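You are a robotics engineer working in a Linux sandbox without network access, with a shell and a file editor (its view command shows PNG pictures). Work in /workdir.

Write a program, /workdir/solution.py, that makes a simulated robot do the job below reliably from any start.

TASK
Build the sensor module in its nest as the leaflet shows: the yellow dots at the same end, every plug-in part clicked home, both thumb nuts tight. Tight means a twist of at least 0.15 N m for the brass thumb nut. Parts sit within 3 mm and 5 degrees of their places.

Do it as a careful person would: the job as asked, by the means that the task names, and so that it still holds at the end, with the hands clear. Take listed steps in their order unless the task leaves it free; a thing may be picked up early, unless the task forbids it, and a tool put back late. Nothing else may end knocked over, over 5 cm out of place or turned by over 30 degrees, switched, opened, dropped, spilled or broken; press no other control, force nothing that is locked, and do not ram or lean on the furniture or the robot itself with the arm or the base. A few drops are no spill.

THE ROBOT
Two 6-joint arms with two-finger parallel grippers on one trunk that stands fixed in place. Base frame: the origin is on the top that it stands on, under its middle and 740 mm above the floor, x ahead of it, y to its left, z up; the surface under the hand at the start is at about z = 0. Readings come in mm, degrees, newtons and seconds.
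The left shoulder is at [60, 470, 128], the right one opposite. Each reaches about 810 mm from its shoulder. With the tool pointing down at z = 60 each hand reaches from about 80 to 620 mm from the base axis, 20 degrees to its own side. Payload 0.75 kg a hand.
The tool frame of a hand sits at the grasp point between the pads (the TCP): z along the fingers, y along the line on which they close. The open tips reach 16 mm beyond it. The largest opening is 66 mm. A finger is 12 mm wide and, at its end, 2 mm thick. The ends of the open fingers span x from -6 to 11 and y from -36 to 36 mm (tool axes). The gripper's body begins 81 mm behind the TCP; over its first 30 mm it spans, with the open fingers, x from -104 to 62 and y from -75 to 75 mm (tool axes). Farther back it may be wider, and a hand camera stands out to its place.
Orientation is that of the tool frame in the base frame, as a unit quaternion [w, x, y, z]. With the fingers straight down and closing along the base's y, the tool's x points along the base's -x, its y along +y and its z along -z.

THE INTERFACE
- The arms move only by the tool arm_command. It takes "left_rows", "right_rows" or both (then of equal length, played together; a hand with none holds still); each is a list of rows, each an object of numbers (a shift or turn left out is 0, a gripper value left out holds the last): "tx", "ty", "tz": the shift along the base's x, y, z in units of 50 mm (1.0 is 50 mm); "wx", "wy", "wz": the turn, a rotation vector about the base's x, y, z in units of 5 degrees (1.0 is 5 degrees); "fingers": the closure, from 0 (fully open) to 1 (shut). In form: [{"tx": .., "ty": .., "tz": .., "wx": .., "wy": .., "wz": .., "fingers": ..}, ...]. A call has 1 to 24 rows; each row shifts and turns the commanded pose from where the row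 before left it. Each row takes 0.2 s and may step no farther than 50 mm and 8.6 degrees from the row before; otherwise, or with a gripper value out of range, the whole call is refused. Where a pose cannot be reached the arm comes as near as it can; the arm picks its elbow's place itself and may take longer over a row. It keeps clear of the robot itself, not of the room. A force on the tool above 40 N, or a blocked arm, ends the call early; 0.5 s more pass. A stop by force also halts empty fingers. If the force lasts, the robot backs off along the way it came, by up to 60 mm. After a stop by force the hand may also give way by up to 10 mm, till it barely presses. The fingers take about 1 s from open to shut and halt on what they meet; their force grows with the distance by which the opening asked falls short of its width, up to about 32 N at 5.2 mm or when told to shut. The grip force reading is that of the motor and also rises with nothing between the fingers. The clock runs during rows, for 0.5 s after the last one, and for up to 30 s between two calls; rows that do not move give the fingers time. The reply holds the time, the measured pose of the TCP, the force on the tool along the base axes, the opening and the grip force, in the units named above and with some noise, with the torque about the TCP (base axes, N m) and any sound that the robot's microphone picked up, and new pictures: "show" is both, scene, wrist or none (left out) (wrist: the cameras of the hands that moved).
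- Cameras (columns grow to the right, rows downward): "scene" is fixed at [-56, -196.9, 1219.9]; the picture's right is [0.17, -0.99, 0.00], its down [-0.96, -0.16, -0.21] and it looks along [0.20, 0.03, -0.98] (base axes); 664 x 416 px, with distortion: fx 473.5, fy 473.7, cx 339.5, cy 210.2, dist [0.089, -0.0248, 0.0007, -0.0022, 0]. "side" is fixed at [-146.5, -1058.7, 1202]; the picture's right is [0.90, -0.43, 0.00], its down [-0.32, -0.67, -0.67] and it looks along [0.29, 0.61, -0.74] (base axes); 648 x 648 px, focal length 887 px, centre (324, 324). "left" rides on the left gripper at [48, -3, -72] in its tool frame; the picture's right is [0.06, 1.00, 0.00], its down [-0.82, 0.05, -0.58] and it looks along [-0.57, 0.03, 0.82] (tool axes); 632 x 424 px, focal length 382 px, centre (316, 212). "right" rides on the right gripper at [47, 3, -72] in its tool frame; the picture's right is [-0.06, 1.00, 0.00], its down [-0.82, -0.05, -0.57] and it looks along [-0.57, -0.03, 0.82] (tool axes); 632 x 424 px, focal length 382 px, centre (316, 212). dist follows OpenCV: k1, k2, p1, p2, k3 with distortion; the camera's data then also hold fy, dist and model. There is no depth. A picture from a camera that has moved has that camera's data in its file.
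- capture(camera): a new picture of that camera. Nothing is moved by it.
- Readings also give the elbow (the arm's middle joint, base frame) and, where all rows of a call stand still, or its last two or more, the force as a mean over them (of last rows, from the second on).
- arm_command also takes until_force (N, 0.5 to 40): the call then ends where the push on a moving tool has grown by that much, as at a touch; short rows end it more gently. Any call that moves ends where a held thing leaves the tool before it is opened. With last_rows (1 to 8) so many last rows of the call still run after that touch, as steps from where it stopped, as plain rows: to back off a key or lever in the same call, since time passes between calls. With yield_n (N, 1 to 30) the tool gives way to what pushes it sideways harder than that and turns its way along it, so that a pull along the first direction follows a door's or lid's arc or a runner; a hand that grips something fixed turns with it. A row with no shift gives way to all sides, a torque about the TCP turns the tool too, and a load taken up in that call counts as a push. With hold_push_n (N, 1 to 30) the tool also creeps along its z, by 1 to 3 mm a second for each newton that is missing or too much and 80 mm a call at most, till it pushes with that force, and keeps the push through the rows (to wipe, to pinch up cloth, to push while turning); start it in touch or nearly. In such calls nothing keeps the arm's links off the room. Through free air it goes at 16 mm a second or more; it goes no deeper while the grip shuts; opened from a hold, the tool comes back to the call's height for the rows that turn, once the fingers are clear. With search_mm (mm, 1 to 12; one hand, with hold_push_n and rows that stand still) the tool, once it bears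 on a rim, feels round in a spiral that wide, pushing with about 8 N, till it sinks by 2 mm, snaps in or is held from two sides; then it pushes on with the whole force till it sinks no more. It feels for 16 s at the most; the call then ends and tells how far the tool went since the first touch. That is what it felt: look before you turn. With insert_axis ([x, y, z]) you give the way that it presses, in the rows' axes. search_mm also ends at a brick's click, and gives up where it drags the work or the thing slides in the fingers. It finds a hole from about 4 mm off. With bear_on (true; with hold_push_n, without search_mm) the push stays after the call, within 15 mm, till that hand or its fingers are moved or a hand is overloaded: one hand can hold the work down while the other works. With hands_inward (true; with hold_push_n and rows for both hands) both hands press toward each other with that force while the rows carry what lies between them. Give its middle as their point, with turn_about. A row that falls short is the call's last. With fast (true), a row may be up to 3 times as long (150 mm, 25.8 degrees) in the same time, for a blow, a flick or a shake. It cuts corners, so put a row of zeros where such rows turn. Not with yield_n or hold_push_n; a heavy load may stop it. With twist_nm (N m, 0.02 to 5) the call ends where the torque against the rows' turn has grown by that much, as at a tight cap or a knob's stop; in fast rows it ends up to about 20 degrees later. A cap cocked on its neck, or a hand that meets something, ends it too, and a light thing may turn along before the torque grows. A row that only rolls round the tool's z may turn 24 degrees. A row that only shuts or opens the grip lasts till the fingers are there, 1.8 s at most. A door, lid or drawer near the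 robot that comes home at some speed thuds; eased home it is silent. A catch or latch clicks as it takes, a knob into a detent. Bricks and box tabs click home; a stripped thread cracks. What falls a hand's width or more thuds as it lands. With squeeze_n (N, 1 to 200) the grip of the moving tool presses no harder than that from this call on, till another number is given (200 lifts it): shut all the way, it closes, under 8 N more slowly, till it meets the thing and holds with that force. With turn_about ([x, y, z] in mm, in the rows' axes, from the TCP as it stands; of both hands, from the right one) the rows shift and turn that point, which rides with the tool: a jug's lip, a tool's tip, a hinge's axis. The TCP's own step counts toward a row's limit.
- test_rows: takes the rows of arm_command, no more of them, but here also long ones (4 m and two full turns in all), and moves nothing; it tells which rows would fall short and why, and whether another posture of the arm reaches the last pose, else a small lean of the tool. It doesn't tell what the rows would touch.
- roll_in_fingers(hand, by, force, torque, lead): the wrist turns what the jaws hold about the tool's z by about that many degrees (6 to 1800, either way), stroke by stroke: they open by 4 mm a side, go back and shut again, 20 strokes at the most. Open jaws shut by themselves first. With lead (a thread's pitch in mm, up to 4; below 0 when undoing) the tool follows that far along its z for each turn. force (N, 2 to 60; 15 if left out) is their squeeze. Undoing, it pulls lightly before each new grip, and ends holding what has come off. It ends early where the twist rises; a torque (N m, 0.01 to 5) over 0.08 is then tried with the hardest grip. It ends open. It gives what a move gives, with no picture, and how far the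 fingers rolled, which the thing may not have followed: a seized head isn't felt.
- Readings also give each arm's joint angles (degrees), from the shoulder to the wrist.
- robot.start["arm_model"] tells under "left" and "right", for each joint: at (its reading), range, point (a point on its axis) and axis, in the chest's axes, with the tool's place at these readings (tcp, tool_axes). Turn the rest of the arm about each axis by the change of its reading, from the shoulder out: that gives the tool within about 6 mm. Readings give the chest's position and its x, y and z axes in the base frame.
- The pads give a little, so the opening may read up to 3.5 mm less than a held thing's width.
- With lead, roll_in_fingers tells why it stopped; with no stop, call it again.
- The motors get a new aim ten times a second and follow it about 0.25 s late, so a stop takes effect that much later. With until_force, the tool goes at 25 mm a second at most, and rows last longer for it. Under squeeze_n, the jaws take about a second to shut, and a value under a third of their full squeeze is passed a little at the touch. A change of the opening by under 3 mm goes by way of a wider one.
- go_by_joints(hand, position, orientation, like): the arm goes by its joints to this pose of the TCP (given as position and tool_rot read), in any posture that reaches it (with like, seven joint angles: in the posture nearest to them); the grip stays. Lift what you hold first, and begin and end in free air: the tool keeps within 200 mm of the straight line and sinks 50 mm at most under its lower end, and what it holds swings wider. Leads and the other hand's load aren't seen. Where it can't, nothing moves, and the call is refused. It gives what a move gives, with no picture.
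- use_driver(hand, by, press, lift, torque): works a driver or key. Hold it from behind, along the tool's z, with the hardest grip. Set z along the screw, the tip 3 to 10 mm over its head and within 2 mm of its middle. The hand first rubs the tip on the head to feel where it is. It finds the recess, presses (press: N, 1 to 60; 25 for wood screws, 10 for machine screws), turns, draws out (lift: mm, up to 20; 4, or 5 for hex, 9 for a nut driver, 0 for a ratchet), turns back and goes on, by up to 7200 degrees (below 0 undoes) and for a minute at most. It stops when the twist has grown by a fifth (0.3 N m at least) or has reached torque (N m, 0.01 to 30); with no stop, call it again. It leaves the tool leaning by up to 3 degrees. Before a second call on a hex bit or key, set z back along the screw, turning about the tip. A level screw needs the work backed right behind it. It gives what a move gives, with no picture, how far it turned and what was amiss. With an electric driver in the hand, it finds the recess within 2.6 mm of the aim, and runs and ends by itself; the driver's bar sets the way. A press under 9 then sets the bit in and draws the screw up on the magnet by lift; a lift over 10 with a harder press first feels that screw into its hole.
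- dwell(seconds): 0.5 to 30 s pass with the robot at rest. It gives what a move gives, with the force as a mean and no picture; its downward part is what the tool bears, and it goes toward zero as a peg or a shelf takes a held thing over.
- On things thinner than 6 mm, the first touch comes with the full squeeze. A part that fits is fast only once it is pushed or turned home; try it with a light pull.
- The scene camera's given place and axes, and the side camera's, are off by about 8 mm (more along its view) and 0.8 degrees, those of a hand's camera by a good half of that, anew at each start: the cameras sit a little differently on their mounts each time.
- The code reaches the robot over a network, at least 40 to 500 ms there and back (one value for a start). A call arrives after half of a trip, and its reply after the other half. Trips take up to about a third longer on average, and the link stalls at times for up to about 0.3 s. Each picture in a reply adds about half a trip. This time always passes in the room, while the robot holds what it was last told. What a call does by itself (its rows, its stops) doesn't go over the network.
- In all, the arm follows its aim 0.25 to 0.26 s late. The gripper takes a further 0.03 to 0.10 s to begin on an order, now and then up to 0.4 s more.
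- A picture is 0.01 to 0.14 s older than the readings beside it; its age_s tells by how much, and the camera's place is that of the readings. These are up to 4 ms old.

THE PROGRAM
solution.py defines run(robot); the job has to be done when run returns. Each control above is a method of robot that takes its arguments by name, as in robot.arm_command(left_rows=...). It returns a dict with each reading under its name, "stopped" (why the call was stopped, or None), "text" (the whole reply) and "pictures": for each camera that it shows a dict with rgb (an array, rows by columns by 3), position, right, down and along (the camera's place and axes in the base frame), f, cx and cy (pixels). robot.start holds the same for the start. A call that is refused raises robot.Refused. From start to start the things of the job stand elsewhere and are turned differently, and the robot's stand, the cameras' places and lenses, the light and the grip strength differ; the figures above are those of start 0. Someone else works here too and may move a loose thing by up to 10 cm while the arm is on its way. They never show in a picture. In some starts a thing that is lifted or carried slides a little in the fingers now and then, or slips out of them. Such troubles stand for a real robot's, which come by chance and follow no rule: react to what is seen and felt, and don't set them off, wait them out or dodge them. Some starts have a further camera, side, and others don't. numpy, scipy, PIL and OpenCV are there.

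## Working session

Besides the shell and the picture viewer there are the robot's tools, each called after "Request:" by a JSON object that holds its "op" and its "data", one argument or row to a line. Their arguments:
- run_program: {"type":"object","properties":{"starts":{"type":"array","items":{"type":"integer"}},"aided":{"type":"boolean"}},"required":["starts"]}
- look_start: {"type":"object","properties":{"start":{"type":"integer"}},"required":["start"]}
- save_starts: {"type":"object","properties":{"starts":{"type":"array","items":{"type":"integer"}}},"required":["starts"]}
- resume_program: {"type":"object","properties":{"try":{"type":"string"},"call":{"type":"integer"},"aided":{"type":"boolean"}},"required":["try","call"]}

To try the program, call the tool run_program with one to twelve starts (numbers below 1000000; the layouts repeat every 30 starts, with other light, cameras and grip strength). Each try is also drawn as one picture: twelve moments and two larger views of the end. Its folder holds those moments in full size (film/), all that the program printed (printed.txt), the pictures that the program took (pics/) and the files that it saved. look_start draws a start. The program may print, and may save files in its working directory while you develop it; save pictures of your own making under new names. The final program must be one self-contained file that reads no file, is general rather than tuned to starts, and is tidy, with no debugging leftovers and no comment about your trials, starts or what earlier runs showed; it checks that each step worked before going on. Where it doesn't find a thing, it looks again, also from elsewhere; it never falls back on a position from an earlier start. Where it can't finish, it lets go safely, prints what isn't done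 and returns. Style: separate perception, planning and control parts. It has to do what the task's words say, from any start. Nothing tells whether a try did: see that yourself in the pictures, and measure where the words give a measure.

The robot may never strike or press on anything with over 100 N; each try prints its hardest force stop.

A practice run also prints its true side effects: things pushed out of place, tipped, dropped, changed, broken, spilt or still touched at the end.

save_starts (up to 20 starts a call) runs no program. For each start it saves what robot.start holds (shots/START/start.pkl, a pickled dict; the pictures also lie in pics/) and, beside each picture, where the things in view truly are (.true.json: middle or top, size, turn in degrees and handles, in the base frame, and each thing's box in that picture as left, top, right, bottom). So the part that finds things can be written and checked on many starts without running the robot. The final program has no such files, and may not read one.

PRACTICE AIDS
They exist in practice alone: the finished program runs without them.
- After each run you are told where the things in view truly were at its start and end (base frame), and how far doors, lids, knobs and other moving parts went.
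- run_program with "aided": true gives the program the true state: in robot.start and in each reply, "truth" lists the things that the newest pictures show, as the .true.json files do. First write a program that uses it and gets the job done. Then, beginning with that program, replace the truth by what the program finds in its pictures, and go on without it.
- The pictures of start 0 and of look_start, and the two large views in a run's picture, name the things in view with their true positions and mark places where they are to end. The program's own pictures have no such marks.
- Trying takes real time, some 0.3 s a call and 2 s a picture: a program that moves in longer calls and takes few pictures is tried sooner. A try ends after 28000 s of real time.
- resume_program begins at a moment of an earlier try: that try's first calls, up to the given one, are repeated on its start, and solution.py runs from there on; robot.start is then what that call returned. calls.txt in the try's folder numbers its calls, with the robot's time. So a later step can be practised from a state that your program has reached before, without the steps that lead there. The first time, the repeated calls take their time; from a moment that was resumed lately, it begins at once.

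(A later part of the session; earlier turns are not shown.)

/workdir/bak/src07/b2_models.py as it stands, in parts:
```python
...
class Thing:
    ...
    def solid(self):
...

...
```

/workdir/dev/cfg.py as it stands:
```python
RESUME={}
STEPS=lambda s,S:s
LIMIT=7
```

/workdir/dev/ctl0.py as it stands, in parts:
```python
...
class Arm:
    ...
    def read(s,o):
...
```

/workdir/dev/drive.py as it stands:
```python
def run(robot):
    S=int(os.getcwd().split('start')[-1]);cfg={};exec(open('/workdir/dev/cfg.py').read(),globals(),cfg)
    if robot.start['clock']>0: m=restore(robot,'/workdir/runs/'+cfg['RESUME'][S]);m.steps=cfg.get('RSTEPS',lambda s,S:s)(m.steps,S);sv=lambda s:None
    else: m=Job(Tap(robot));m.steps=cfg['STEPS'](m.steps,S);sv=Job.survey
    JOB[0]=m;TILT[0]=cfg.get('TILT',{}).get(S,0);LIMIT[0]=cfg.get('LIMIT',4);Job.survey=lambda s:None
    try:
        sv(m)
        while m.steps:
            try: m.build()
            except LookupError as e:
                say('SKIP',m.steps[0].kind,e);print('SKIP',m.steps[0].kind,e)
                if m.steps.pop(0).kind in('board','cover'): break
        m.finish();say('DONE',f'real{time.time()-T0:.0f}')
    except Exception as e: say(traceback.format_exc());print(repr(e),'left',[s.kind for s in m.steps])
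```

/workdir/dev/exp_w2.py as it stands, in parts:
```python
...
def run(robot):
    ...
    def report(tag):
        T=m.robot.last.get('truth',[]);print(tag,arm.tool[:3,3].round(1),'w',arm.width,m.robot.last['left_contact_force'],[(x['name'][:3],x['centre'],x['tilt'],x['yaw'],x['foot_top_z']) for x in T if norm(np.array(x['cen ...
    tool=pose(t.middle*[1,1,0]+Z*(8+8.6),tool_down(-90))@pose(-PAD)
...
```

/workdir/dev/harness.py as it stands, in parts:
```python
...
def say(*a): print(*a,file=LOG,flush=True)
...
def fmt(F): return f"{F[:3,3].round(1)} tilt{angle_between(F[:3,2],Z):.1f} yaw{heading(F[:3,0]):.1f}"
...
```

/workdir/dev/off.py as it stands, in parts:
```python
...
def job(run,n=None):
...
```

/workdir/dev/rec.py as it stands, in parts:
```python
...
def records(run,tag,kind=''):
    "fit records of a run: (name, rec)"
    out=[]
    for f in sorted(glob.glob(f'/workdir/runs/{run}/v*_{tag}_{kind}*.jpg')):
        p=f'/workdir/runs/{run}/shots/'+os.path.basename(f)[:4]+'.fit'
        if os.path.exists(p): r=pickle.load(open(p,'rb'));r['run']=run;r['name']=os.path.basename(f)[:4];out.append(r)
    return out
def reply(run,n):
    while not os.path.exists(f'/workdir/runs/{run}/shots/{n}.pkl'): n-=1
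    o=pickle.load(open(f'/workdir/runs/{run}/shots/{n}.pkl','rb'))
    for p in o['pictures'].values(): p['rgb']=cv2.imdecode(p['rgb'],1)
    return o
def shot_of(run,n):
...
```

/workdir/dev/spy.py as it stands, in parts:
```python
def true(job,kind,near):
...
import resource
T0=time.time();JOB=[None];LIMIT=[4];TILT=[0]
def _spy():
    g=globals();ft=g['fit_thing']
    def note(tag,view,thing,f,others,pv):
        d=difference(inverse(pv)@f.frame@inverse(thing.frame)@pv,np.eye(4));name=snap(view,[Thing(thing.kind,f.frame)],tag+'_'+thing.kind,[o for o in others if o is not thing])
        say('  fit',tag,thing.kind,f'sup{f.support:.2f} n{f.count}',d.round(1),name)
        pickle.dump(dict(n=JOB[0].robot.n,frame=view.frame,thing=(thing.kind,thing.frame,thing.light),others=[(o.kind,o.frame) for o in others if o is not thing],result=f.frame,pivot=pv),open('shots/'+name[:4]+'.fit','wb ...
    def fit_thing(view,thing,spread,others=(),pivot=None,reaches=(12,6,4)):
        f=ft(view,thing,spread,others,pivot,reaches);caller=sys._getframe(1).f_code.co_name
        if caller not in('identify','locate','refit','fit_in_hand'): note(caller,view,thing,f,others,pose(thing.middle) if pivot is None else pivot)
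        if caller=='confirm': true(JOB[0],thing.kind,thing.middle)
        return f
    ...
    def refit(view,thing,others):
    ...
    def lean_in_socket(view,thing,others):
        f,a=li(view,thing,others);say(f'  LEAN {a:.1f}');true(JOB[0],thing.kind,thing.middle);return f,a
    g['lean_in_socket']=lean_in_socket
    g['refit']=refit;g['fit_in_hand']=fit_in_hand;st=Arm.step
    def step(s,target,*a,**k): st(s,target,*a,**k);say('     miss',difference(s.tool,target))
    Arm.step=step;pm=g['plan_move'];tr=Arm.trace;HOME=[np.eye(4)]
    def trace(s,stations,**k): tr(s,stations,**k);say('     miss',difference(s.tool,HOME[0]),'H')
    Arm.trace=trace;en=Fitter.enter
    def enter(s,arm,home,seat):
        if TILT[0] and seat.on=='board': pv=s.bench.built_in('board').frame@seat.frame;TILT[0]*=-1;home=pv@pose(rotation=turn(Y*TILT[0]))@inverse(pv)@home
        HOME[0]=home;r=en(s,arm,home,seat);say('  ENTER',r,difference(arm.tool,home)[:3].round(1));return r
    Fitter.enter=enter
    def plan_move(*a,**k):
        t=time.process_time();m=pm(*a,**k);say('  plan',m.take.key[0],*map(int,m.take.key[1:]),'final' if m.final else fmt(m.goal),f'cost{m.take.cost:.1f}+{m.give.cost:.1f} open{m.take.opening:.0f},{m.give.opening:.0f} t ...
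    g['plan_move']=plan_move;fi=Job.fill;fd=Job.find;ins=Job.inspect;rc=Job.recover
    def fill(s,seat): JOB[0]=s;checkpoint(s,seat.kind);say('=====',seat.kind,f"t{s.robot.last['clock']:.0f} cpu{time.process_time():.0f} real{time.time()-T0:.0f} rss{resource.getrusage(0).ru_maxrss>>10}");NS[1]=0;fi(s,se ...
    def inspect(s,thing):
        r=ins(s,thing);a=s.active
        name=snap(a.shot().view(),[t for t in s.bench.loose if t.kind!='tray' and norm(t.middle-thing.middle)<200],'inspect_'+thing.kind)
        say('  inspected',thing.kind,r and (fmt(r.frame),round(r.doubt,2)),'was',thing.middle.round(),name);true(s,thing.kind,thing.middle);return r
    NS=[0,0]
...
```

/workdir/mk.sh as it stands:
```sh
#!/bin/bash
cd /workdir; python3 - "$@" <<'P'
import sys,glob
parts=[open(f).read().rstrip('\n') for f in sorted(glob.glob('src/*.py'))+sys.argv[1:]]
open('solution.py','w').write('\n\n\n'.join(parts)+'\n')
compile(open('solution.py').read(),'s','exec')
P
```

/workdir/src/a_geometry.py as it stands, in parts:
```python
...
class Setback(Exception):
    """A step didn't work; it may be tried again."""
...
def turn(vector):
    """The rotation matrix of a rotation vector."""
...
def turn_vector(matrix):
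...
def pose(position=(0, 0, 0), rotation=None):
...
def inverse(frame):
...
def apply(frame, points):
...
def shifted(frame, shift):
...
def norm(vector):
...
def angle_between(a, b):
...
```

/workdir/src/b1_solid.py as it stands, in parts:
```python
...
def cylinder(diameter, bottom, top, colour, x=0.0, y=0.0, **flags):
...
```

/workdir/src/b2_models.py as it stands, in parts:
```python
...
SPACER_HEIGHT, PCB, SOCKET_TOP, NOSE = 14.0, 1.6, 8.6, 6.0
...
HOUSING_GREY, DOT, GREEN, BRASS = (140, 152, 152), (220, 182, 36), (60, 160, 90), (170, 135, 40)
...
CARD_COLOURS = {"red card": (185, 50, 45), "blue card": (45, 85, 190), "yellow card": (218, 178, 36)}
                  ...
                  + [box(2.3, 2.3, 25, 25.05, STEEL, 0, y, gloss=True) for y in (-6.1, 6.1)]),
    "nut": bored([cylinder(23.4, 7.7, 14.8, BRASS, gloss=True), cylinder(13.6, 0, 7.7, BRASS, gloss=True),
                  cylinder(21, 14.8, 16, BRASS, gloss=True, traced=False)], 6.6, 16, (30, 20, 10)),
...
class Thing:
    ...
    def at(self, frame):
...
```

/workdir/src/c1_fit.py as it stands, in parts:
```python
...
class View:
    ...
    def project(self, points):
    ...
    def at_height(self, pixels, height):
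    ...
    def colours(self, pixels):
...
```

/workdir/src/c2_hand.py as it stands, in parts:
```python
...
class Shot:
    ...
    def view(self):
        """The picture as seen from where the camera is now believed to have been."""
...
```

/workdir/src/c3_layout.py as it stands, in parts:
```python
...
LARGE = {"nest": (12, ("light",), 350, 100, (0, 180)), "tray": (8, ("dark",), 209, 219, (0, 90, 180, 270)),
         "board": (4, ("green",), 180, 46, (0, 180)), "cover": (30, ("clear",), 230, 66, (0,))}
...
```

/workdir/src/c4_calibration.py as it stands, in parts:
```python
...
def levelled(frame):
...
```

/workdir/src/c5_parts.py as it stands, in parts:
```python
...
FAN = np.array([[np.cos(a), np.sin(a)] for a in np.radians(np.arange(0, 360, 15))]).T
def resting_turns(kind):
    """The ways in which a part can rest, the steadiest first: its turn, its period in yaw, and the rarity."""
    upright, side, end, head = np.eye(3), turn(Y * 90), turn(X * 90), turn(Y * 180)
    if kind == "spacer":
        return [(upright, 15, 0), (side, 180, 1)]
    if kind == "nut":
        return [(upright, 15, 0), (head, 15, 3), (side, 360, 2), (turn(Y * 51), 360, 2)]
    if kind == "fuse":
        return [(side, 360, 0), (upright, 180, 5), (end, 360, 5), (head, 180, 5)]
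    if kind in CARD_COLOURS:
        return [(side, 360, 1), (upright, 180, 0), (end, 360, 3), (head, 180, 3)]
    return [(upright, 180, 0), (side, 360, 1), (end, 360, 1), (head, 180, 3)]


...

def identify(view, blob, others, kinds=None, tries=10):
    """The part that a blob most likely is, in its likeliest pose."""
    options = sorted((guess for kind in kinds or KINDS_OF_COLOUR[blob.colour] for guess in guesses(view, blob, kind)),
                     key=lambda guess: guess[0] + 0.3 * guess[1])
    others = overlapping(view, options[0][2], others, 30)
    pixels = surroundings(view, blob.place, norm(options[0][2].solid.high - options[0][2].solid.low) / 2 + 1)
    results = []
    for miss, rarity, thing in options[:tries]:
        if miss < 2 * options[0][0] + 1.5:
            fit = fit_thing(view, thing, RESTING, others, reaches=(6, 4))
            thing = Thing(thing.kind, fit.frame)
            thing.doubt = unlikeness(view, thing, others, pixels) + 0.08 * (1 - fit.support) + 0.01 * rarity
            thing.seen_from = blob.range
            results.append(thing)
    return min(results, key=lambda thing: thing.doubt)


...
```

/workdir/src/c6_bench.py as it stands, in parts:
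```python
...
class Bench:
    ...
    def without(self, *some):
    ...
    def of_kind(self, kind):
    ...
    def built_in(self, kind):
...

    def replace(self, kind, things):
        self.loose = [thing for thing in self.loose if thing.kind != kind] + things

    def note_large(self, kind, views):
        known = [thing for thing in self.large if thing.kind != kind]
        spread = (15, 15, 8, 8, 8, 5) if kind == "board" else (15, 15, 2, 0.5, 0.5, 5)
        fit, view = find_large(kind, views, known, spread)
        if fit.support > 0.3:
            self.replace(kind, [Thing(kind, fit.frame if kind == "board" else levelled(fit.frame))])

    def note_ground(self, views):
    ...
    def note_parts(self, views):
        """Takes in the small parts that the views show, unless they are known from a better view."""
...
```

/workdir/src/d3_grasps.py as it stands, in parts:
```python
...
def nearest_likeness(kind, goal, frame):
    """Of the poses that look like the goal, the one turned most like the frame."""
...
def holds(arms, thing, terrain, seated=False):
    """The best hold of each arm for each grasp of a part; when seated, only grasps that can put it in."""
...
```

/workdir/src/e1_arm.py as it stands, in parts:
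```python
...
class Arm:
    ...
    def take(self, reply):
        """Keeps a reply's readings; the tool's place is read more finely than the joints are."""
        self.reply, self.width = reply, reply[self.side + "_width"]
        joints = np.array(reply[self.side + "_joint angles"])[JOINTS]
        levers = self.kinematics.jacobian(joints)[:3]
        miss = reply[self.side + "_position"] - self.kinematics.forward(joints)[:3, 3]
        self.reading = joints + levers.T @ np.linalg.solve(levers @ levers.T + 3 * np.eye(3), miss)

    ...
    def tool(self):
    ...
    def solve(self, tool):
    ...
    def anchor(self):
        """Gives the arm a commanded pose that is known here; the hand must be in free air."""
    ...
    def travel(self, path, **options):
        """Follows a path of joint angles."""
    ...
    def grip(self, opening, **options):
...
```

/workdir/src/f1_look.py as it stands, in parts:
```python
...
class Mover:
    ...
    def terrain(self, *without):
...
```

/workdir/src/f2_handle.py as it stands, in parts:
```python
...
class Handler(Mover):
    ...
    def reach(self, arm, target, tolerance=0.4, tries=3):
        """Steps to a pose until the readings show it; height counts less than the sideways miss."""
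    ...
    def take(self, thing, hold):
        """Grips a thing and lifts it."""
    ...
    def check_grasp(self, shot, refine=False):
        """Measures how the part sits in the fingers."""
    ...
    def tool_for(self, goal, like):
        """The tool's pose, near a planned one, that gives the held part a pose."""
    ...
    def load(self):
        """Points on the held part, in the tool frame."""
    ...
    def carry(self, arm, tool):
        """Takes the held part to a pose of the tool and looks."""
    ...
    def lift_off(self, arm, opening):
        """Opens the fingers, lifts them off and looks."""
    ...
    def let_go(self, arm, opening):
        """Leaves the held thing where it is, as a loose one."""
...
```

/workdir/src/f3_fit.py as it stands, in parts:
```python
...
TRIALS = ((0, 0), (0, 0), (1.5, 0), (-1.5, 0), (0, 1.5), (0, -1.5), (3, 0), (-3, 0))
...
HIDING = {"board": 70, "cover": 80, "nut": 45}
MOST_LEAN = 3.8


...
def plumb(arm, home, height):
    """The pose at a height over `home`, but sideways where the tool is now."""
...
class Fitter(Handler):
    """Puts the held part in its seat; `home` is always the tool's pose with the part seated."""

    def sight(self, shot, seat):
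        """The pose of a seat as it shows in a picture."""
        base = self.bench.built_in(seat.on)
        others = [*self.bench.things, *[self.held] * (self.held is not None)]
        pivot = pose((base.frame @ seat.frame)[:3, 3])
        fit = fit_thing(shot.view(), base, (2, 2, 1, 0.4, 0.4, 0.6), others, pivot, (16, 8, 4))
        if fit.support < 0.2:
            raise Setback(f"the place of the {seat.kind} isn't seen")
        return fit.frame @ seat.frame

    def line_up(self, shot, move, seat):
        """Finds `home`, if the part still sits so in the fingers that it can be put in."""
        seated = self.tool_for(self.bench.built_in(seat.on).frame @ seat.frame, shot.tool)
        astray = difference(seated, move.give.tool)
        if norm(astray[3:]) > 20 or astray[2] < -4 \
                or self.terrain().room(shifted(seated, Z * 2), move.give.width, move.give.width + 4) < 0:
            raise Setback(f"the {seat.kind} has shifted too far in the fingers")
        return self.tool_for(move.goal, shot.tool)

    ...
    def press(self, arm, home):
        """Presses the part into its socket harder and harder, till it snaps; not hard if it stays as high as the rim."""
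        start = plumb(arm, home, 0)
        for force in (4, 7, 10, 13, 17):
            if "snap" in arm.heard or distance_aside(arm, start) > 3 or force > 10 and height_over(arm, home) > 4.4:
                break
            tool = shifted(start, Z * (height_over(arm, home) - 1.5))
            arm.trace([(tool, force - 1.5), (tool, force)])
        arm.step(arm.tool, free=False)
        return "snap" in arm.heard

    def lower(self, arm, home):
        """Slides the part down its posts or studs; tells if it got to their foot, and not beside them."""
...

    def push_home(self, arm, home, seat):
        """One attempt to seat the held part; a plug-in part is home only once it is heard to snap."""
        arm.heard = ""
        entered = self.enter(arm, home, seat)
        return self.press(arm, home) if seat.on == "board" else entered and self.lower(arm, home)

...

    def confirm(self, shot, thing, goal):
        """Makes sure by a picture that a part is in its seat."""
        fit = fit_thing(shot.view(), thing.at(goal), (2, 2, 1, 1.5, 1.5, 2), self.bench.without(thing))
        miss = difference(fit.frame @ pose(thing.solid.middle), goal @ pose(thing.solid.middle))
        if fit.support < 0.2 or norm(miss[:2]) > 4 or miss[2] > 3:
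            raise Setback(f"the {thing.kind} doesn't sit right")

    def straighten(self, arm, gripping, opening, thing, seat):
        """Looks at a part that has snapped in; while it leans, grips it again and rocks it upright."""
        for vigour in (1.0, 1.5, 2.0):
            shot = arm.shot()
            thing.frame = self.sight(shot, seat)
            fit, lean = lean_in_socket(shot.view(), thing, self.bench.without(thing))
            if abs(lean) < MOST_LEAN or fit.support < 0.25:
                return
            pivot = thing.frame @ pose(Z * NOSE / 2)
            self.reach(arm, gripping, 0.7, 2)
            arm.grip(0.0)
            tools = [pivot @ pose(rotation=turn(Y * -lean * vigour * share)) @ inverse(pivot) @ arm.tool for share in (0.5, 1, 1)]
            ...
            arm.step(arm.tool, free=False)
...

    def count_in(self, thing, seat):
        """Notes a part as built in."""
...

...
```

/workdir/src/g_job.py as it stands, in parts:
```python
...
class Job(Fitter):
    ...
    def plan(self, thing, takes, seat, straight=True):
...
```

```bash
cd /workdir; cat src/c5b_held.py; grep -l "leant" runs/02[579]_start*/log.txt runs/030*/log.txt; python3 dev/lg.py 030_start6 '===== board' 34 | cut -c1-200;  grep -B4 -A1 "SETBACK" runs/030_start21/log.txt | grep -v "^ *miss" | cut -c1-220
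```

```text
# =============================================================================
# Perception: the part in the fingers
# =============================================================================

HELD_FAST, SLID = (0.8, 0.3, 0.7, 0.5, 0.8, 0.6), (4.0, 0.4, 4.0, 2.0, 10.0, 4.0)


def edge_strength(view):
    """How strong the edges across the rows and across the columns are, whichever side is the brighter."""
    logs = np.log(cv2.GaussianBlur(view.rgb.astype(np.float32), (0, 0), 1.0) + 20)
    return np.stack([np.linalg.norm(slope, axis=2).clip(0, 0.06) for slope in np.gradient(logs, axis=(0, 1))], -1)


class Imprint:
    """The look of a small held part, by which a later picture tells whether it has moved in the fingers."""

    SLIDES = np.array([(x, 0, z) for x in np.arange(-4, 4.1, 0.5) for z in np.arange(-4, 9.1, 1.0)])
    TURNS = np.arange(-42, 43, 3)

    def __init__(self, shot, thing):
        view = shot.grip_view()
        corners = view.project(thing.corners)
        columns, rows = (np.arange(int(low) - 4, int(high) + 5) for low, high in zip(corners.min(0), corners.max(0)))
        pixels = np.stack(np.meshgrid(columns, rows), -1)
        depth = cast([thing], view.eye, view.rays(pixels).reshape(-1, 3))[0].reshape(pixels.shape[:2])
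        gap, nearest = ndimage.distance_transform_edt(np.isinf(depth), return_indices=True)
        chosen = np.random.default_rng(0).permutation(np.argwhere((gap <= 3) & view.sees(pixels)))[:1200]
        pixels, depth = pixels[tuple(chosen.T)], depth[tuple(nearest)][tuple(chosen.T)]
        self.points = apply(inverse(shot.tool), view.eye + view.rays(pixels) * depth[:, None])
        strength = edge_strength(view)[pixels[:, 1], pixels[:, 0]]
        self.strength = unit((strength - strength.mean(0)).ravel())

    def follow(self, shot):
        """The part's slide and turn since then, in the tool frame, and how well the picture agrees with that."""
        view = shot.grip_view()
        camera, strength, options = inverse(view.frame) @ shot.tool, edge_strength(view), []
        slides = (self.SLIDES @ camera[:3, :3].T).astype(np.float32)
        lengths = np.linalg.norm(self.SLIDES, axis=1)
        for angle in self.TURNS:
            turned = pose(PAD, turn(Y * angle)) @ pose(-PAD)
            local = apply(camera @ turned, self.points).astype(np.float32) + slides[:, None]
            pixels = local[..., :2] * (view.focal / local[..., 2:]) + view.centre.astype(np.float32)
            now = cv2.remap(strength, pixels.astype(np.float32), None, cv2.INTER_LINEAR)
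            likeness = unit((now - now.mean(1, keepdims=True)).reshape(len(now), -1)) @ self.strength
            liking = likeness - 0.04 * (lengths > 0) - 0.006 * lengths - 0.04 * (angle != 0) - 0.002 * abs(angle)
            best = liking.argmax()
            options.append((liking[best], shifted(turned, self.SLIDES[best]), likeness[best]))
        return max(options, key=lambda option: option[0])[1:]


def fit_in_hand(shot, thing, others):
    """Refines a held thing's pose; with a large one, the picture also tells whether it has slid or turned."""
    pivot, view = shot.tool @ pose(PAD), shot.view() if thing.kind in LARGE else shot.grip_view()
    fast = fit_thing(view, thing, HELD_FAST, others, pivot, (8, 5, 4))
    slid = fit_thing(view, thing, SLID, others, pivot, (24, 12, 6, 4)) if thing.kind in LARGE else fast
    return slid if slid.support > fast.support + 0.07 else fast


def lean_in_socket(view, thing, others):
    """How a plugged-in part leans: the fit, and the angle about its own y from the pose that it should have."""
    fit = fit_thing(view, thing, (0.3, 0.3, 0.6, 1.5, 6, 1), others, thing.frame @ pose(Z * NOSE / 2))
    return fit, turn_vector(thing.frame[:3, :3].T @ fit.frame[:3, :3])[1]
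runs/030_start20/log.txt
===== board t183 cpu27 real424 rss374
#94 t188.7 l r24 [278.1 580.3 302.9] w 25.8 F [12. 4. 6.]
#95 t192.0 r r13 [82.1 -376.2 229.5] w 66.0 F [5. 7. 10.]
inspected board ('[104. -304.9 -2.3] tilt0.4 yaw-156.1', 0.0) was [105. -306. 3.] v022
TRUE [104.0, -301.0, 5.0] tilt 0 yaw -156.0 [0.0, 9.0]
plan right 1 10 final cost1.3+0.3 open43,43 tilt10,10 cpu0.0
#96 t196.3 r r14 [270.6 12.8 130.9] w 66.0 F [8. 15. 5.] stopped in row 14 (right hand): the force on the tool passed its limit at 40 N (the readings are from after the stop); the commanded pose is no
SETBACK the right arm stopped: stopped in row 14 (right hand): the force on the tool passed its limit at 40 N (the readings are from after the stop); the commanded pose is now the measured one
#97 t197.2 r r1 [269.7 11.2 148.9] w 66.0 F [-12. -28. -9.] stops so far: 1, the hardest at 40 N
#98 t198.1 go_by_ r r0 [269.9 11.5 148.8] w 66.0 F [10. 25. 8.] stops so far: 1, the hardest at 40 N
#99 t201.1 r r12 [78.8 -374. 232.] w 66.0 F [1. 7. 8.] stops so far: 1, the hardest at 40 N
inspected board ('[103.9 -304.7 -2.2] tilt0.5 yaw-156.1', 0.0) was [104. -305. 2.] v023
TRUE [104.0, -301.0, 5.0] tilt 0 yaw -156.0 [0.0, 9.0]
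plan right 1 10 final cost1.3+0.3 open43,43 tilt10,10 cpu0.0
#100 t205.2 r r14 [272. 13.2 128.8] w 66.0 F [6. 16. 6.] stopped in row 14 (right hand): the force on the tool passed its limit at 40 N (the readings are from after the stop); the commanded pose is no
SETBACK the right arm stopped: stopped in row 14 (right hand): the force on the tool passed its limit at 40 N (the readings are from after the stop); the commanded pose is now the measured one
#101 t206.1 r r1 [271.4 11.3 144.8] w 66.0 F [-12. -27. -9.] stops so far: 2, the hardest at 40 N
#102 t207.0 go_by_ r r0 [271.5 11.5 145.4] w 66.0 F [10. 23. 7.] stops so far: 2, the hardest at 40 N
#103 t210.1 r r12 [82.3 -374.2 226.] w 66.0 F [-0. 8. 9.] stops so far: 2, the hardest at 40 N
inspected board ('[103.9 -304.9 -2.5] tilt0.3 yaw-156.1', 0.0) was [104. -305. 2.] v024
TRUE [104.0, -301.0, 5.0] tilt 0 yaw -156.0 [0.0, 9.0]
plan right 1 10 final cost1.3+0.3 open43,43 tilt10,10 cpu0.0
#104 t213.9 r r14 [268.3 11.9 136.9] w 66.0 F [10. 27. 7.] stops so far: 2, the hardest at 40 N
fit sight housing sup0.73 n525 [1.2 1. 1.4 0.1 0.1 -0.3] v025
#105 t217.6 r r14 [116.6 -295.4 36.9] w 43.0 F [1. 3. 9.] stops so far: 2, the hardest at 40 N
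fit refit board sup0.66 n719 [0.1 -0.2 2. 0.2 0.5 -0.1] v026
#106 t218.9 r r2 [117. -295.5 33.3] w 43.0 F [2. 0. 8.] stops so far: 2, the hardest at 40 N m1.1 0.7 -1.0
#107 t219.9 r r2 [116.2 -295.7 33.5] w 43.0 F [5. 9. -3.] stops so far: 2, the hardest at 40 N m0.3 0.4 -0.9
#108 t221.0 r r2 [115.4 -295.8 22.5] w 43.0 F [1. 2. 8.] stops so far: 2, the hardest at 40 N m-0.8 0.4 2.2
#109 t222.0 r r2 [115.4 -296.2 21.2] w 43.0 F [1. -0. 8.] stops so far: 2, the hardest at 40 N m-0.8 -0.0 0.9
#110 t223.2 r r1 [115.4 -296.1 21.] w 27.5 F [-0. 4. 12.] stops so far: 2, the hardest at 40 N
#111 t224.9 r r5 [115. -297. 49.3] w 27.5 F [-0. 0. -12.] stops so far: 2, the hardest at 40 N
fit hand board sup0.61 n734 [0.4 0. -0.8 0. -0.1 -0.3] v027
#112 t229.1 r r16 [272.1 13.2 88.8] w 27.5 F [9. 19. 2.] stops so far: 2, the hardest at 40 N
#349 t792.9 arm_co l r5  [403.2 422.5  56.1] w 22.6 F [ -1.   1. -11.]  
  follow l0.92
  fit hand nut sup0.81 n126 [-0.3  0.   0.7  0.  -0.1  0. ] v101_hand_nut.jpg
#350 t799.3 arm_co l r22  [ 265.7 -131.7   79.9] w 22.6 F [ 2. -3.  0.] stopped in row 22 (left hand): the force on the tool passed its limit at 40 N (the readings are from after the stop); the commanded pose is now the 
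SETBACK the left arm stopped: stopped in row 22 (left hand): the force on the tool passed its limit at 40 N (the readings are from after the stop); the commanded pose is now the measured one
#351 t800.7 arm_co l r4  [ 265.9 -133.3  145.2] w 22.6 F [-7. 20. -4.]  stops so far: 1, the hardest at 40 N
```

```bash
cd /workdir/dev; cat > t79.py <<'E'
from rec import *
rows=[]
for d in sorted(glob.glob('/workdir/runs/030*')):
    for f in glob.glob(d+'/shots/*.pkl')[::2]:
        o=pickle.load(open(f,'rb'));s=list(o['pictures'])[0];rows.append((o[s+'_joint angles'][3],norm(o[s+'_contact_force'])))
rows=np.array(rows)
for lo in range(15,80,5):
    r=rows[(rows[:,0]>=lo)&(rows[:,0]<lo+5),1]
    if len(r): print(lo,len(r),np.percentile(r,[50,90,100]).round())
m=job('030_start6',93);k=m.arms[1].kinematics;print(k.upper,k.fore,k.hand)
for n in (104,):
    o=reply('030_start6',n);print(o['right_joint angles'])
E
python3 t79.py; grep -h -B1 "SETBACK.*out of reach" /workdir/runs/0{29,30}*/log.txt | grep "^#" | cut -c1-330 | head -8
```

```text
30 3 [23. 30. 32.]
35 10 [30. 31. 33.]
40 12 [26. 31. 33.]
45 26 [10. 29. 35.]
50 34 [ 9. 25. 26.]
55 25 [10. 25. 28.]
60 23 [10. 20. 22.]
65 34 [ 9. 22. 26.]
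70 32 [16. 20. 22.]
75 47 [15. 18. 21.]
305.8963223054504 300.0176661465121 199.71234313381834
[67.3, 45.9, 0.0, 36.4, -1.7, 106.1, -20.4]
#234 t498.2 arm_co l r16  [225.8 355.2  53.2] w 39.8 F [2. 1. 8.]  left hand out of reach, approached as far as the arm can: row 15 (row 15: the arm would meet the robot's body; short by 17.0 mm and 0.0 degrees)
#239 t510.9 arm_co l r16  [226.9 356.6  52.5] w 39.8 F [ 3. -0.  8.]  left hand out of reach, approached as far as the arm can: row 15 (row 15: the arm would meet the robot's body; short by 15.0 mm and 0.0 degrees)
#95 t238.2 arm_co r r20  [  84.4 -282.7   64.9] w 43.0 F [-0.  1.  7.]  right hand out of reach, approached as far as the arm can: row 19 (row 19: the arm would meet the robot's body; short by 6.0 mm and 0.0 degrees)
#104 t258.8 arm_co r r2  [  82.1 -275.    40.4] w 43.0 F [ 3. -0.  7.]  right hand out of reach, approached as far as the arm can: row 2 (row 2: the arm would meet the robot's body; short by 11.0 mm and 0.0 degrees)
#180 t367.5 arm_co l r14  [192.7 517.4 105.1] w 42.0 F [2. 0. 7.]  left hand out of reach, approached as far as the arm can: row 12 (row 12: the arm would meet the robot's body; short by 20.0 mm and 0.0 degrees) stops so far: 2, the hardest at 40 N
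#188 t379.6 arm_co l r2  [197.3 510.2  45.9] w 28.0 F [ 1. -2.  8.]  left hand out of reach, approached as far as the arm can: row 1 (row 1: the arm would meet the robot's body; short by 3.0 mm and 0.0 degrees) stops so far: 2, the hardest at 40 N
```

```bash
cd /workdir/dev; cat > t80.py <<'E'
from rec import *
# loose-z board fits in the pictures taken while holding a plug-in part
for run in sys.argv[1:]:
    ck=sorted(int(f[3:-4]) for f in os.listdir(f'/workdir/runs/{run}') if f.startswith('ck_'))
    for r in records(run,'sight','board'):
        if not any(k in KINDS for k in [r['others'][-1][0]] for KINDS in [('fuse','relay','plug',*CARD_COLOURS)]): continue
        s=shot_of(run,r['n'])
        if s.truth and reply(run,r['n'])[list(reply(run,r['n'])['pictures'])[0]+'_width']>32: continue
        m=job(run,max(c for c in ck if c<r['n']));b=m.bench.built_in('board');o=[Thing(a,F) for a,F in r['others']]
        f=fit_thing(s.view(),b,(3,3,4,1,2,1),o,r['pivot'],(20,10,6,4))
        d=apply(f.frame@inverse(b.frame),r['pivot'][:3,3])-r['pivot'][:3,3]
        print(run[4:],r['n'],r['others'][-1][0],f'{f.support:.2f}',d.round(1),round(s.tool[2,3]))
E
python3 t80.py 030_start20 027_start18 027_start21 030_start13 | head -50
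```

```text
start20 133 red card 0.39 [-1.2  2.5  0.5] 96
start20 172 blue card 0.63 [-1.4  2.  -0.3] 91
start20 193 yellow card 0.58 [-1.3 -0.5  0.4] 92
start20 212 relay 0.53 [-0.2  1.8  0.3] 94
start20 241 fuse 0.51 [-0.6  0.5  0.2] 87
start20 276 fuse 0.50 [-0.8  0.8  0.3] 86
start20 327 fuse 0.41 [-0.3 -2.   1.1] 84
start20 339 fuse 0.43 [-0.8 -2.   0.6] 83
start20 350 fuse 0.27 [-1.2 -2.   0.4] 86
start20 380 fuse 0.50 [-2.1 -2.3  0.3] 83
start20 399 plug 0.34 [-1.6  1.6 -0.2] 100
start20 433 plug 0.48 [-1.   2.3 -0.6] 89
start18 119 red card 0.57 [-0.9  1.   1.9] 92
start18 137 blue card 0.60 [-0.1  0.7  2.2] 90
start18 157 yellow card 0.59 [-0.5  0.4  2. ] 92
start18 163 yellow card 0.48 [-0.5 -0.4 12.9] 96
start18 180 relay 0.48 [-1.2  0.3  2. ] 92
start18 199 fuse 0.53 [0.6 0.9 2.3] 84
start18 215 fuse 0.51 [0.1 1.7 2.4] 85
start18 221 fuse 0.32 [ 1.   0.6 15.8] 84
start18 252 plug 0.36 [0.2 0.7 1.9] 86
start18 286 plug 0.45 [ 0.7 -1.1  1.5] 89
start21 136 red card 0.56 [ 1.8 -0.7  1.4] 93
start21 154 blue card 0.60 [1.7 0.2 1.4] 99
start21 174 yellow card 0.41 [ 1.5 -1.4  1.5] 94
start21 190 relay 0.52 [ 1.2 -1.6  1.6] 96
start21 210 fuse 0.49 [ 1.5 -4.   1.4] 85
start21 216 fuse 0.46 [ 0.8 -3.7 12.3] 82
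start21 237 fuse 0.22 [ -5.7  -0.1 -13.6] 86
start21 251 fuse 0.23 [-2.9  1.1  0.9] 87
start21 266 fuse 0.16 [-2.3 -0.3  1.2] 85
start21 286 fuse 0.21 [-3.8  0.4 -9.5] 86
start21 302 fuse 0.24 [-3.8 -4.8 -6.1] 86
start21 318 plug 0.06 [ 1.3 -2.5  7.1] 89
start21 332 plug 0.08 [ 0.7 -1.6 -2.7] 88
start13 120 red card 0.57 [-0.4  0.9  0.5] 97
start13 139 blue card 0.50 [-0.2  0.4  0.7] 95
start13 157 yellow card 0.54 [ 1.   0.8 -0.2] 98
start13 175 relay 0.51 [0.5 0.6 0.5] 94
start13 208 fuse 0.55 [ 1.2 -0.9  1.3] 86
start13 226 fuse 0.50 [0.5 0.1 1.4] 85
start13 236 fuse 0.13 [-4.4 -1.8  0.9] 85
start13 306 plug 0.01 [ 0.1  0.1 -0.2] 89
start13 321 plug 0.01 [-0.1  0.  -0. ] 89
start13 337 plug 0.01 [ 0.   0.1 -0.1] 90
start13 352 plug 0.00 [-0.   0.   0.1] 88
start13 366 plug 0.00 [ 1.1 -0.  -0.3] 90
start13 385 plug 0.00 [ 0.3 -0.   0.1] 91
```

```bash
cd /workdir; python3 - <<'E'
import re
def sub(p,a,b,n=1):
    s=open(p).read();assert s.count(a)>=1,(p,a);open(p,'w').write(s.replace(a,b) if n==0 else s.replace(a,b,n))
sub('src/b2_models.py','cylinder(23.4, 7.7, 14.8, BRASS, gloss=True), cylinder(13.6, 0, 7.7, BRASS, gloss=True)','cylinder(23.6, 6.5, 14.8, BRASS, gloss=True), cylinder(14, 0, 6.5, BRASS, gloss=True)')
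p='src/c5_parts.py'
sub(p,'[(upright, 15, 0), (head, 15, 3), (side, 360, 2), (turn(Y * 51), 360, 2)]','[(upright, 15, 0), (side, 360, 2), (turn(Y * 51), 360, 2)]')
sub(p,'''def identify(view, blob, others, kinds=None, tries=10):''','''def which_way_up(view, nut):
    """The pose of a nut that seems to stand upright: on its head, its dark bore shows higher above its rim."""
    heights = np.arange(10, 28, 0.5)
    discs = 2.7 * np.c_[FAN.T, 0 * FAN[0]] + heights[:, None, None] * Z
    brightness = view.colours(view.project(apply(nut.frame, discs)))[..., :2].mean((1, 2))
    if heights[brightness.argmin()] < 18.7:
        return nut.frame
    frame = nut.frame @ pose(Z * 16, turn(Y * 180))
    rim = apply(frame, Z * 11)
    return shifted(frame, view.at_height(view.project(apply(nut.frame, Z * 11)), rim[2]) - rim)


def identify(view, blob, others, kinds=None, tries=10):''')
sub(p,'''    return min(results, key=lambda thing: thing.doubt)
''','''    thing = min(results, key=lambda thing: thing.doubt)
    if thing.kind == "nut" and thing.frame[2, 2] > 0.9:
        thing.frame = which_way_up(view, thing)
    return thing
''')
p='src/c6_bench.py'
sub(p,'''    def replace(self, kind, things):
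        self.loose = [thing for thing in self.loose if thing.kind != kind] + things

    def note_large(self, kind, views):
''','''    def note_large(self, kind, views):
        """Takes in a large thing; what seemed to be small parts on a board or cover were details of it."""
''')
sub(p,'''            self.replace(kind, [Thing(kind, fit.frame if kind == "board" else levelled(fit.frame))])
''','''            found = Thing(kind, fit.frame if kind == "board" else levelled(fit.frame))
            details = [thing for thing in self.loose if thing.kind not in LARGE and kind != "tray" and found.covers(thing.middle)]
            self.loose = [thing for thing in self.loose if thing.kind != kind and thing not in details] + [found]
''')
p='src/f3_fit.py';s=open(p).read()
a=s.index('    def sight(');b=s.index('    def line_up(')
s=s[:a]+'''    def fit_base(self, shot, seat, spread, reaches):
        """Fits the thing that takes a part, about that part's seat."""
        base = self.bench.built_in(seat.on)
        others = self.bench.things + ([] if self.held is None else [self.held.at(shot.tool @ self.grasp)])
        return fit_thing(shot.view(), base, spread, others, pose((base.frame @ seat.frame)[:3, 3]), reaches)

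    def sight(self, shot, seat):
        """The pose of a seat as it shows in a picture."""
        fit = self.fit_base(shot, seat, (2, 2, 1, 0.4, 0.4, 0.6), (16, 8, 4))
        if fit.support < 0.2:
            raise Setback(f"the place of the {seat.kind} isn't seen")
        return fit.frame @ seat.frame

'''+s[b:]
a=s.index('    def push_home(');b=s.index('    def confirm(')
s=s[:a]+'''    def caught(self, arm, seat, before):
        """Lifts the part a little; if the board rises with it, the socket has a grip on it and it is set down again."""
        if arm.command is None:
            arm.anchor()
        low = arm.tool
        arm.travel([arm.solve(shifted(low, Z * 5.5))], stride=8, rest=1, look=True)
        was, now = ((self.fit_base(shot, seat, (3, 3, 4, 1, 2, 1), (20, 10, 6, 4)).frame @ seat.frame)[2, 3]
                    for shot in (before, arm.shot()))
        if now > was + 2.2:
            arm.trace([(plumb(arm, low, 2), 0), (plumb(arm, low, -0.5), 0)])
        return now > was + 2.2

    def put_in(self, arm, home, seat, shot):
        """One attempt to get the held part into its seat, so that it may be let go."""
        arm.heard = ""
        if seat.on != "board":
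            return self.enter(arm, home, seat) and self.lower(arm, home)
        with contextlib.suppress(Setback):
            self.enter(arm, home, seat)
            self.press(arm, home)
        return "snap" in arm.heard or self.caught(arm, seat, shot)

    def install(self, move, seat):
        """Seats the held part, lets go and makes sure that it is there."""
        arm, thing, base = move.give.arm, self.held, self.bench.built_in(seat.on)
        shot = self.carry(arm, shifted(self.tool_for(move.goal, move.give.tool), Z * (seat.entry + 12)))
        for aside in TRIALS:
            self.check_grasp(shot)
            if seat.kind not in HIDING:
                move.goal = self.sight(shot, seat)
            home = shifted(self.line_up(shot, move, seat), base.frame[:3, :2] @ aside)
            if self.put_in(arm, home, seat, shot):
                break
            arm.travel([arm.solve(plumb(arm, home, seat.entry + 12))], stride=8, rest=1, look=True)
            shot = arm.shot()
        else:
            raise Setback(f"the {seat.kind} doesn't go in")
        self.let_go(arm, move.give.opening)
        if seat.on == "board":
            self.secure(move.give, thing, seat)
        else:
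            self.confirm(arm.shot(), thing, nearest_likeness(thing.kind, move.goal, thing.frame))
        self.count_in(thing, seat)

'''+s[b:]
a=s.index('    def straighten(');b=s.index('    def count_in(')
s=s[:a]+'''    def secure(self, hold, thing, seat):
        """Looks at a part in its socket; while it leans or hasn't snapped in, grips it anew, rights it and presses."""
        arm, planned = hold.arm, self.bench.built_in(seat.on).frame @ seat.frame
        for vigour in (1.0, 1.5, 2.0):
            shot, snapped = arm.shot(), "snap" in arm.heard
            goal, proud = self.sight(shot, seat), Z * (0 if snapped else UNSNAPPED)
            thing.frame = shifted(goal, proud)
            lean = lean_in_socket(shot.view(), thing, self.bench.without(thing))
            if snapped and abs(lean) < MOST_LEAN:
                return
            pivot, home = thing.frame @ pose(Z * NOSE / 2), goal @ inverse(planned) @ hold.tool
            self.reach(arm, shifted(home, proud), 0.7, 2)
            arm.grip(0.0)
            rocks = [pivot @ pose(rotation=turn(Y * -lean * vigour * share)) @ inverse(pivot) for share in (0.5, 1, 1)]
            arm.trace([(rock @ arm.tool, 3.0) for rock in rocks])
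            self.press(arm, rocks[-1] @ home)
            self.lift_off(arm, hold.opening)
        if "snap" not in arm.heard:
            raise LookupError(f"the {thing.kind} doesn't click home")

'''+s[b:]
s=s.replace('''        arm.step(arm.tool, free=False)
        return "snap" in arm.heard
''','''        arm.step(arm.tool, free=False)
''').replace('MOST_LEAN = 3.8\n','MOST_LEAN, UNSNAPPED = 3.8, 3.0\n')
open(p,'w').write(s)
p='src/c5b_held.py'
sub(p,'''    """How a plugged-in part leans: the fit, and the angle about its own y from the pose that it should have."""''','''    """How a plugged-in part is seen to lean: the angle about its own y from the pose that it should have."""''')
sub(p,'''    return fit, turn_vector(thing.frame[:3, :3].T @ fit.frame[:3, :3])[1]''','''    return turn_vector(thing.frame[:3, :3].T @ fit.frame[:3, :3])[1] if fit.support > 0.25 else 0.0''')
sub('dev/spy.py',"f,a=li(view,thing,others);say(f'  LEAN {a:.1f}');true(JOB[0],thing.kind,thing.middle);return f,a","a=li(view,thing,others);say(f'  LEAN {a:.1f}');true(JOB[0],thing.kind,thing.middle);return a")
sub('dev/spy.py',"caller=sys._getframe(1).f_code.co_name\n","caller=sys._getframe(1).f_code.co_name\n        if caller=='fit_base': caller='sight' if spread[2]==1 else 'rise'\n")
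E
sed -n '/^class Thing/,$p' src/b2_models.py; grep -n "bench.replace\|\.replace(" src/*.py; sed -n '/^def apply/,/^$/p' src/a_geometry.py
```

```text
class Thing:
    kind: str
    frame: np.ndarray
    doubt: float = 0.0
    seen_from: float = np.inf
    light: float = 1.0
    solid: Solid = None

    def __post_init__(self):
        self.solid = self.solid or SHAPES[self.kind]

    @property
    def middle(self):
        return apply(self.frame, self.solid.middle)

    @property
    def corners(self):
        return apply(self.frame, self.solid.corners)

    def at(self, frame):
        return replace(self, frame=frame)

    def distance(self, points):
        return self.solid.distance(apply(inverse(self.frame), np.reshape(points, (-1, 3))))
def apply(frame, points):
    return np.asarray(points, float) @ frame[:3, :3].T + frame[:3, 3]
```

```bash
cd /workdir; cat >> src/b2_models.py <<'E'

    def covers(self, point):
        """Whether a point lies within the thing's outline, as seen along its own z."""
        local = apply(inverse(self.frame), point)[:2]
        return bool(((local > self.solid.low[:2]) & (local < self.solid.high[:2])).all())
E
cd dev; cat > t81.py <<'E'
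from rec import *
m=job('030_start7',max(int(f[3:-4]) for f in os.listdir('/workdir/runs/030_start7') if f.startswith('ck_')))
s=shot_of('030_start7',377);v=s.view();m.bench.loose=[t for t in m.bench.loose if t.kind!='nut'];m.bench.note_parts([v])
t=m.bench.of_kind('nut')[0];print(fmt(t.frame),t.middle,t.doubt)
s=shot_of('030_start7',379);f=refit(s.view(),t,m.bench.without(t));print(f.support,fmt(f.frame))
for i in range(4):
    t0=time.time();mv=m.plan(t,holds(m.arms,t,m.terrain(t)),m.steps[0]);print(mv.take.key,mv.final,fmt(mv.goal),round(mv.take.cost,1),round(mv.give.cost,1),round(angle_between(mv.take.tool[:3,2],-Z)),round(angle_between(mv.give.tool[:3,2],-Z)),round(time.time()-t0,1))
    if mv.final: break
    t.frame=mv.goal
E
python3 t81.py
```

```text
[450.9 467.3  15.9] tilt180.0 yaw-180.0 [450.86 467.32   7.89] 0.24525592458945464
0.6122744558331742 [450.8 467.1  17.1] tilt179.9 yaw180.0
('left', 0, np.int64(132)) False [404.  633.1  11.8] tilt90.0 yaw120.0 4.1 2.8 48 42 3.9
('left', 0, np.int64(42)) False [84. 88.  0.] tilt0.0 yaw0.0 3.7 2.8 48 42 0.9
('left', 0, np.int64(0)) True [267.1 -28.7  39. ] tilt0.0 yaw-89.8 0.0 0.4 0 0 0.4
```

```bash
cd /workdir; python3 - <<'E'
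p='dev/spy.py';s=open(p).read()
s=s.replace("    Fitter.enter=enter\n","""    Fitter.enter=enter;pr=Fitter.press;ca=Fitter.caught
    def press(s,arm,home):
        if SOFT[0] and sys._getframe(1).f_code.co_name=='put_in': say('  (press skipped)');return
        HOME[0]=home;pr(s,arm,home)
    def caught(s,*a): r=ca(s,*a);say('  CAUGHT',r);return r
    Fitter.press=press;Fitter.caught=caught
""").replace("TILT=[0]\n","TILT=[0];SOFT=[0]\n",1)
open(p,'w').write(s)
p='dev/drive.py';s=open(p).read()
s=s.replace("JOB[0]=m;","JOB[0]=m;SOFT[0]=S in cfg.get('SOFT',());");open(p,'w').write(s)
E
echo "SOFT=(38,)" >> dev/cfg.py; ./mk.sh dev/harness.py dev/spy.py dev/drive.py; cp -r src bak/src10
```

```text
(no output)
```

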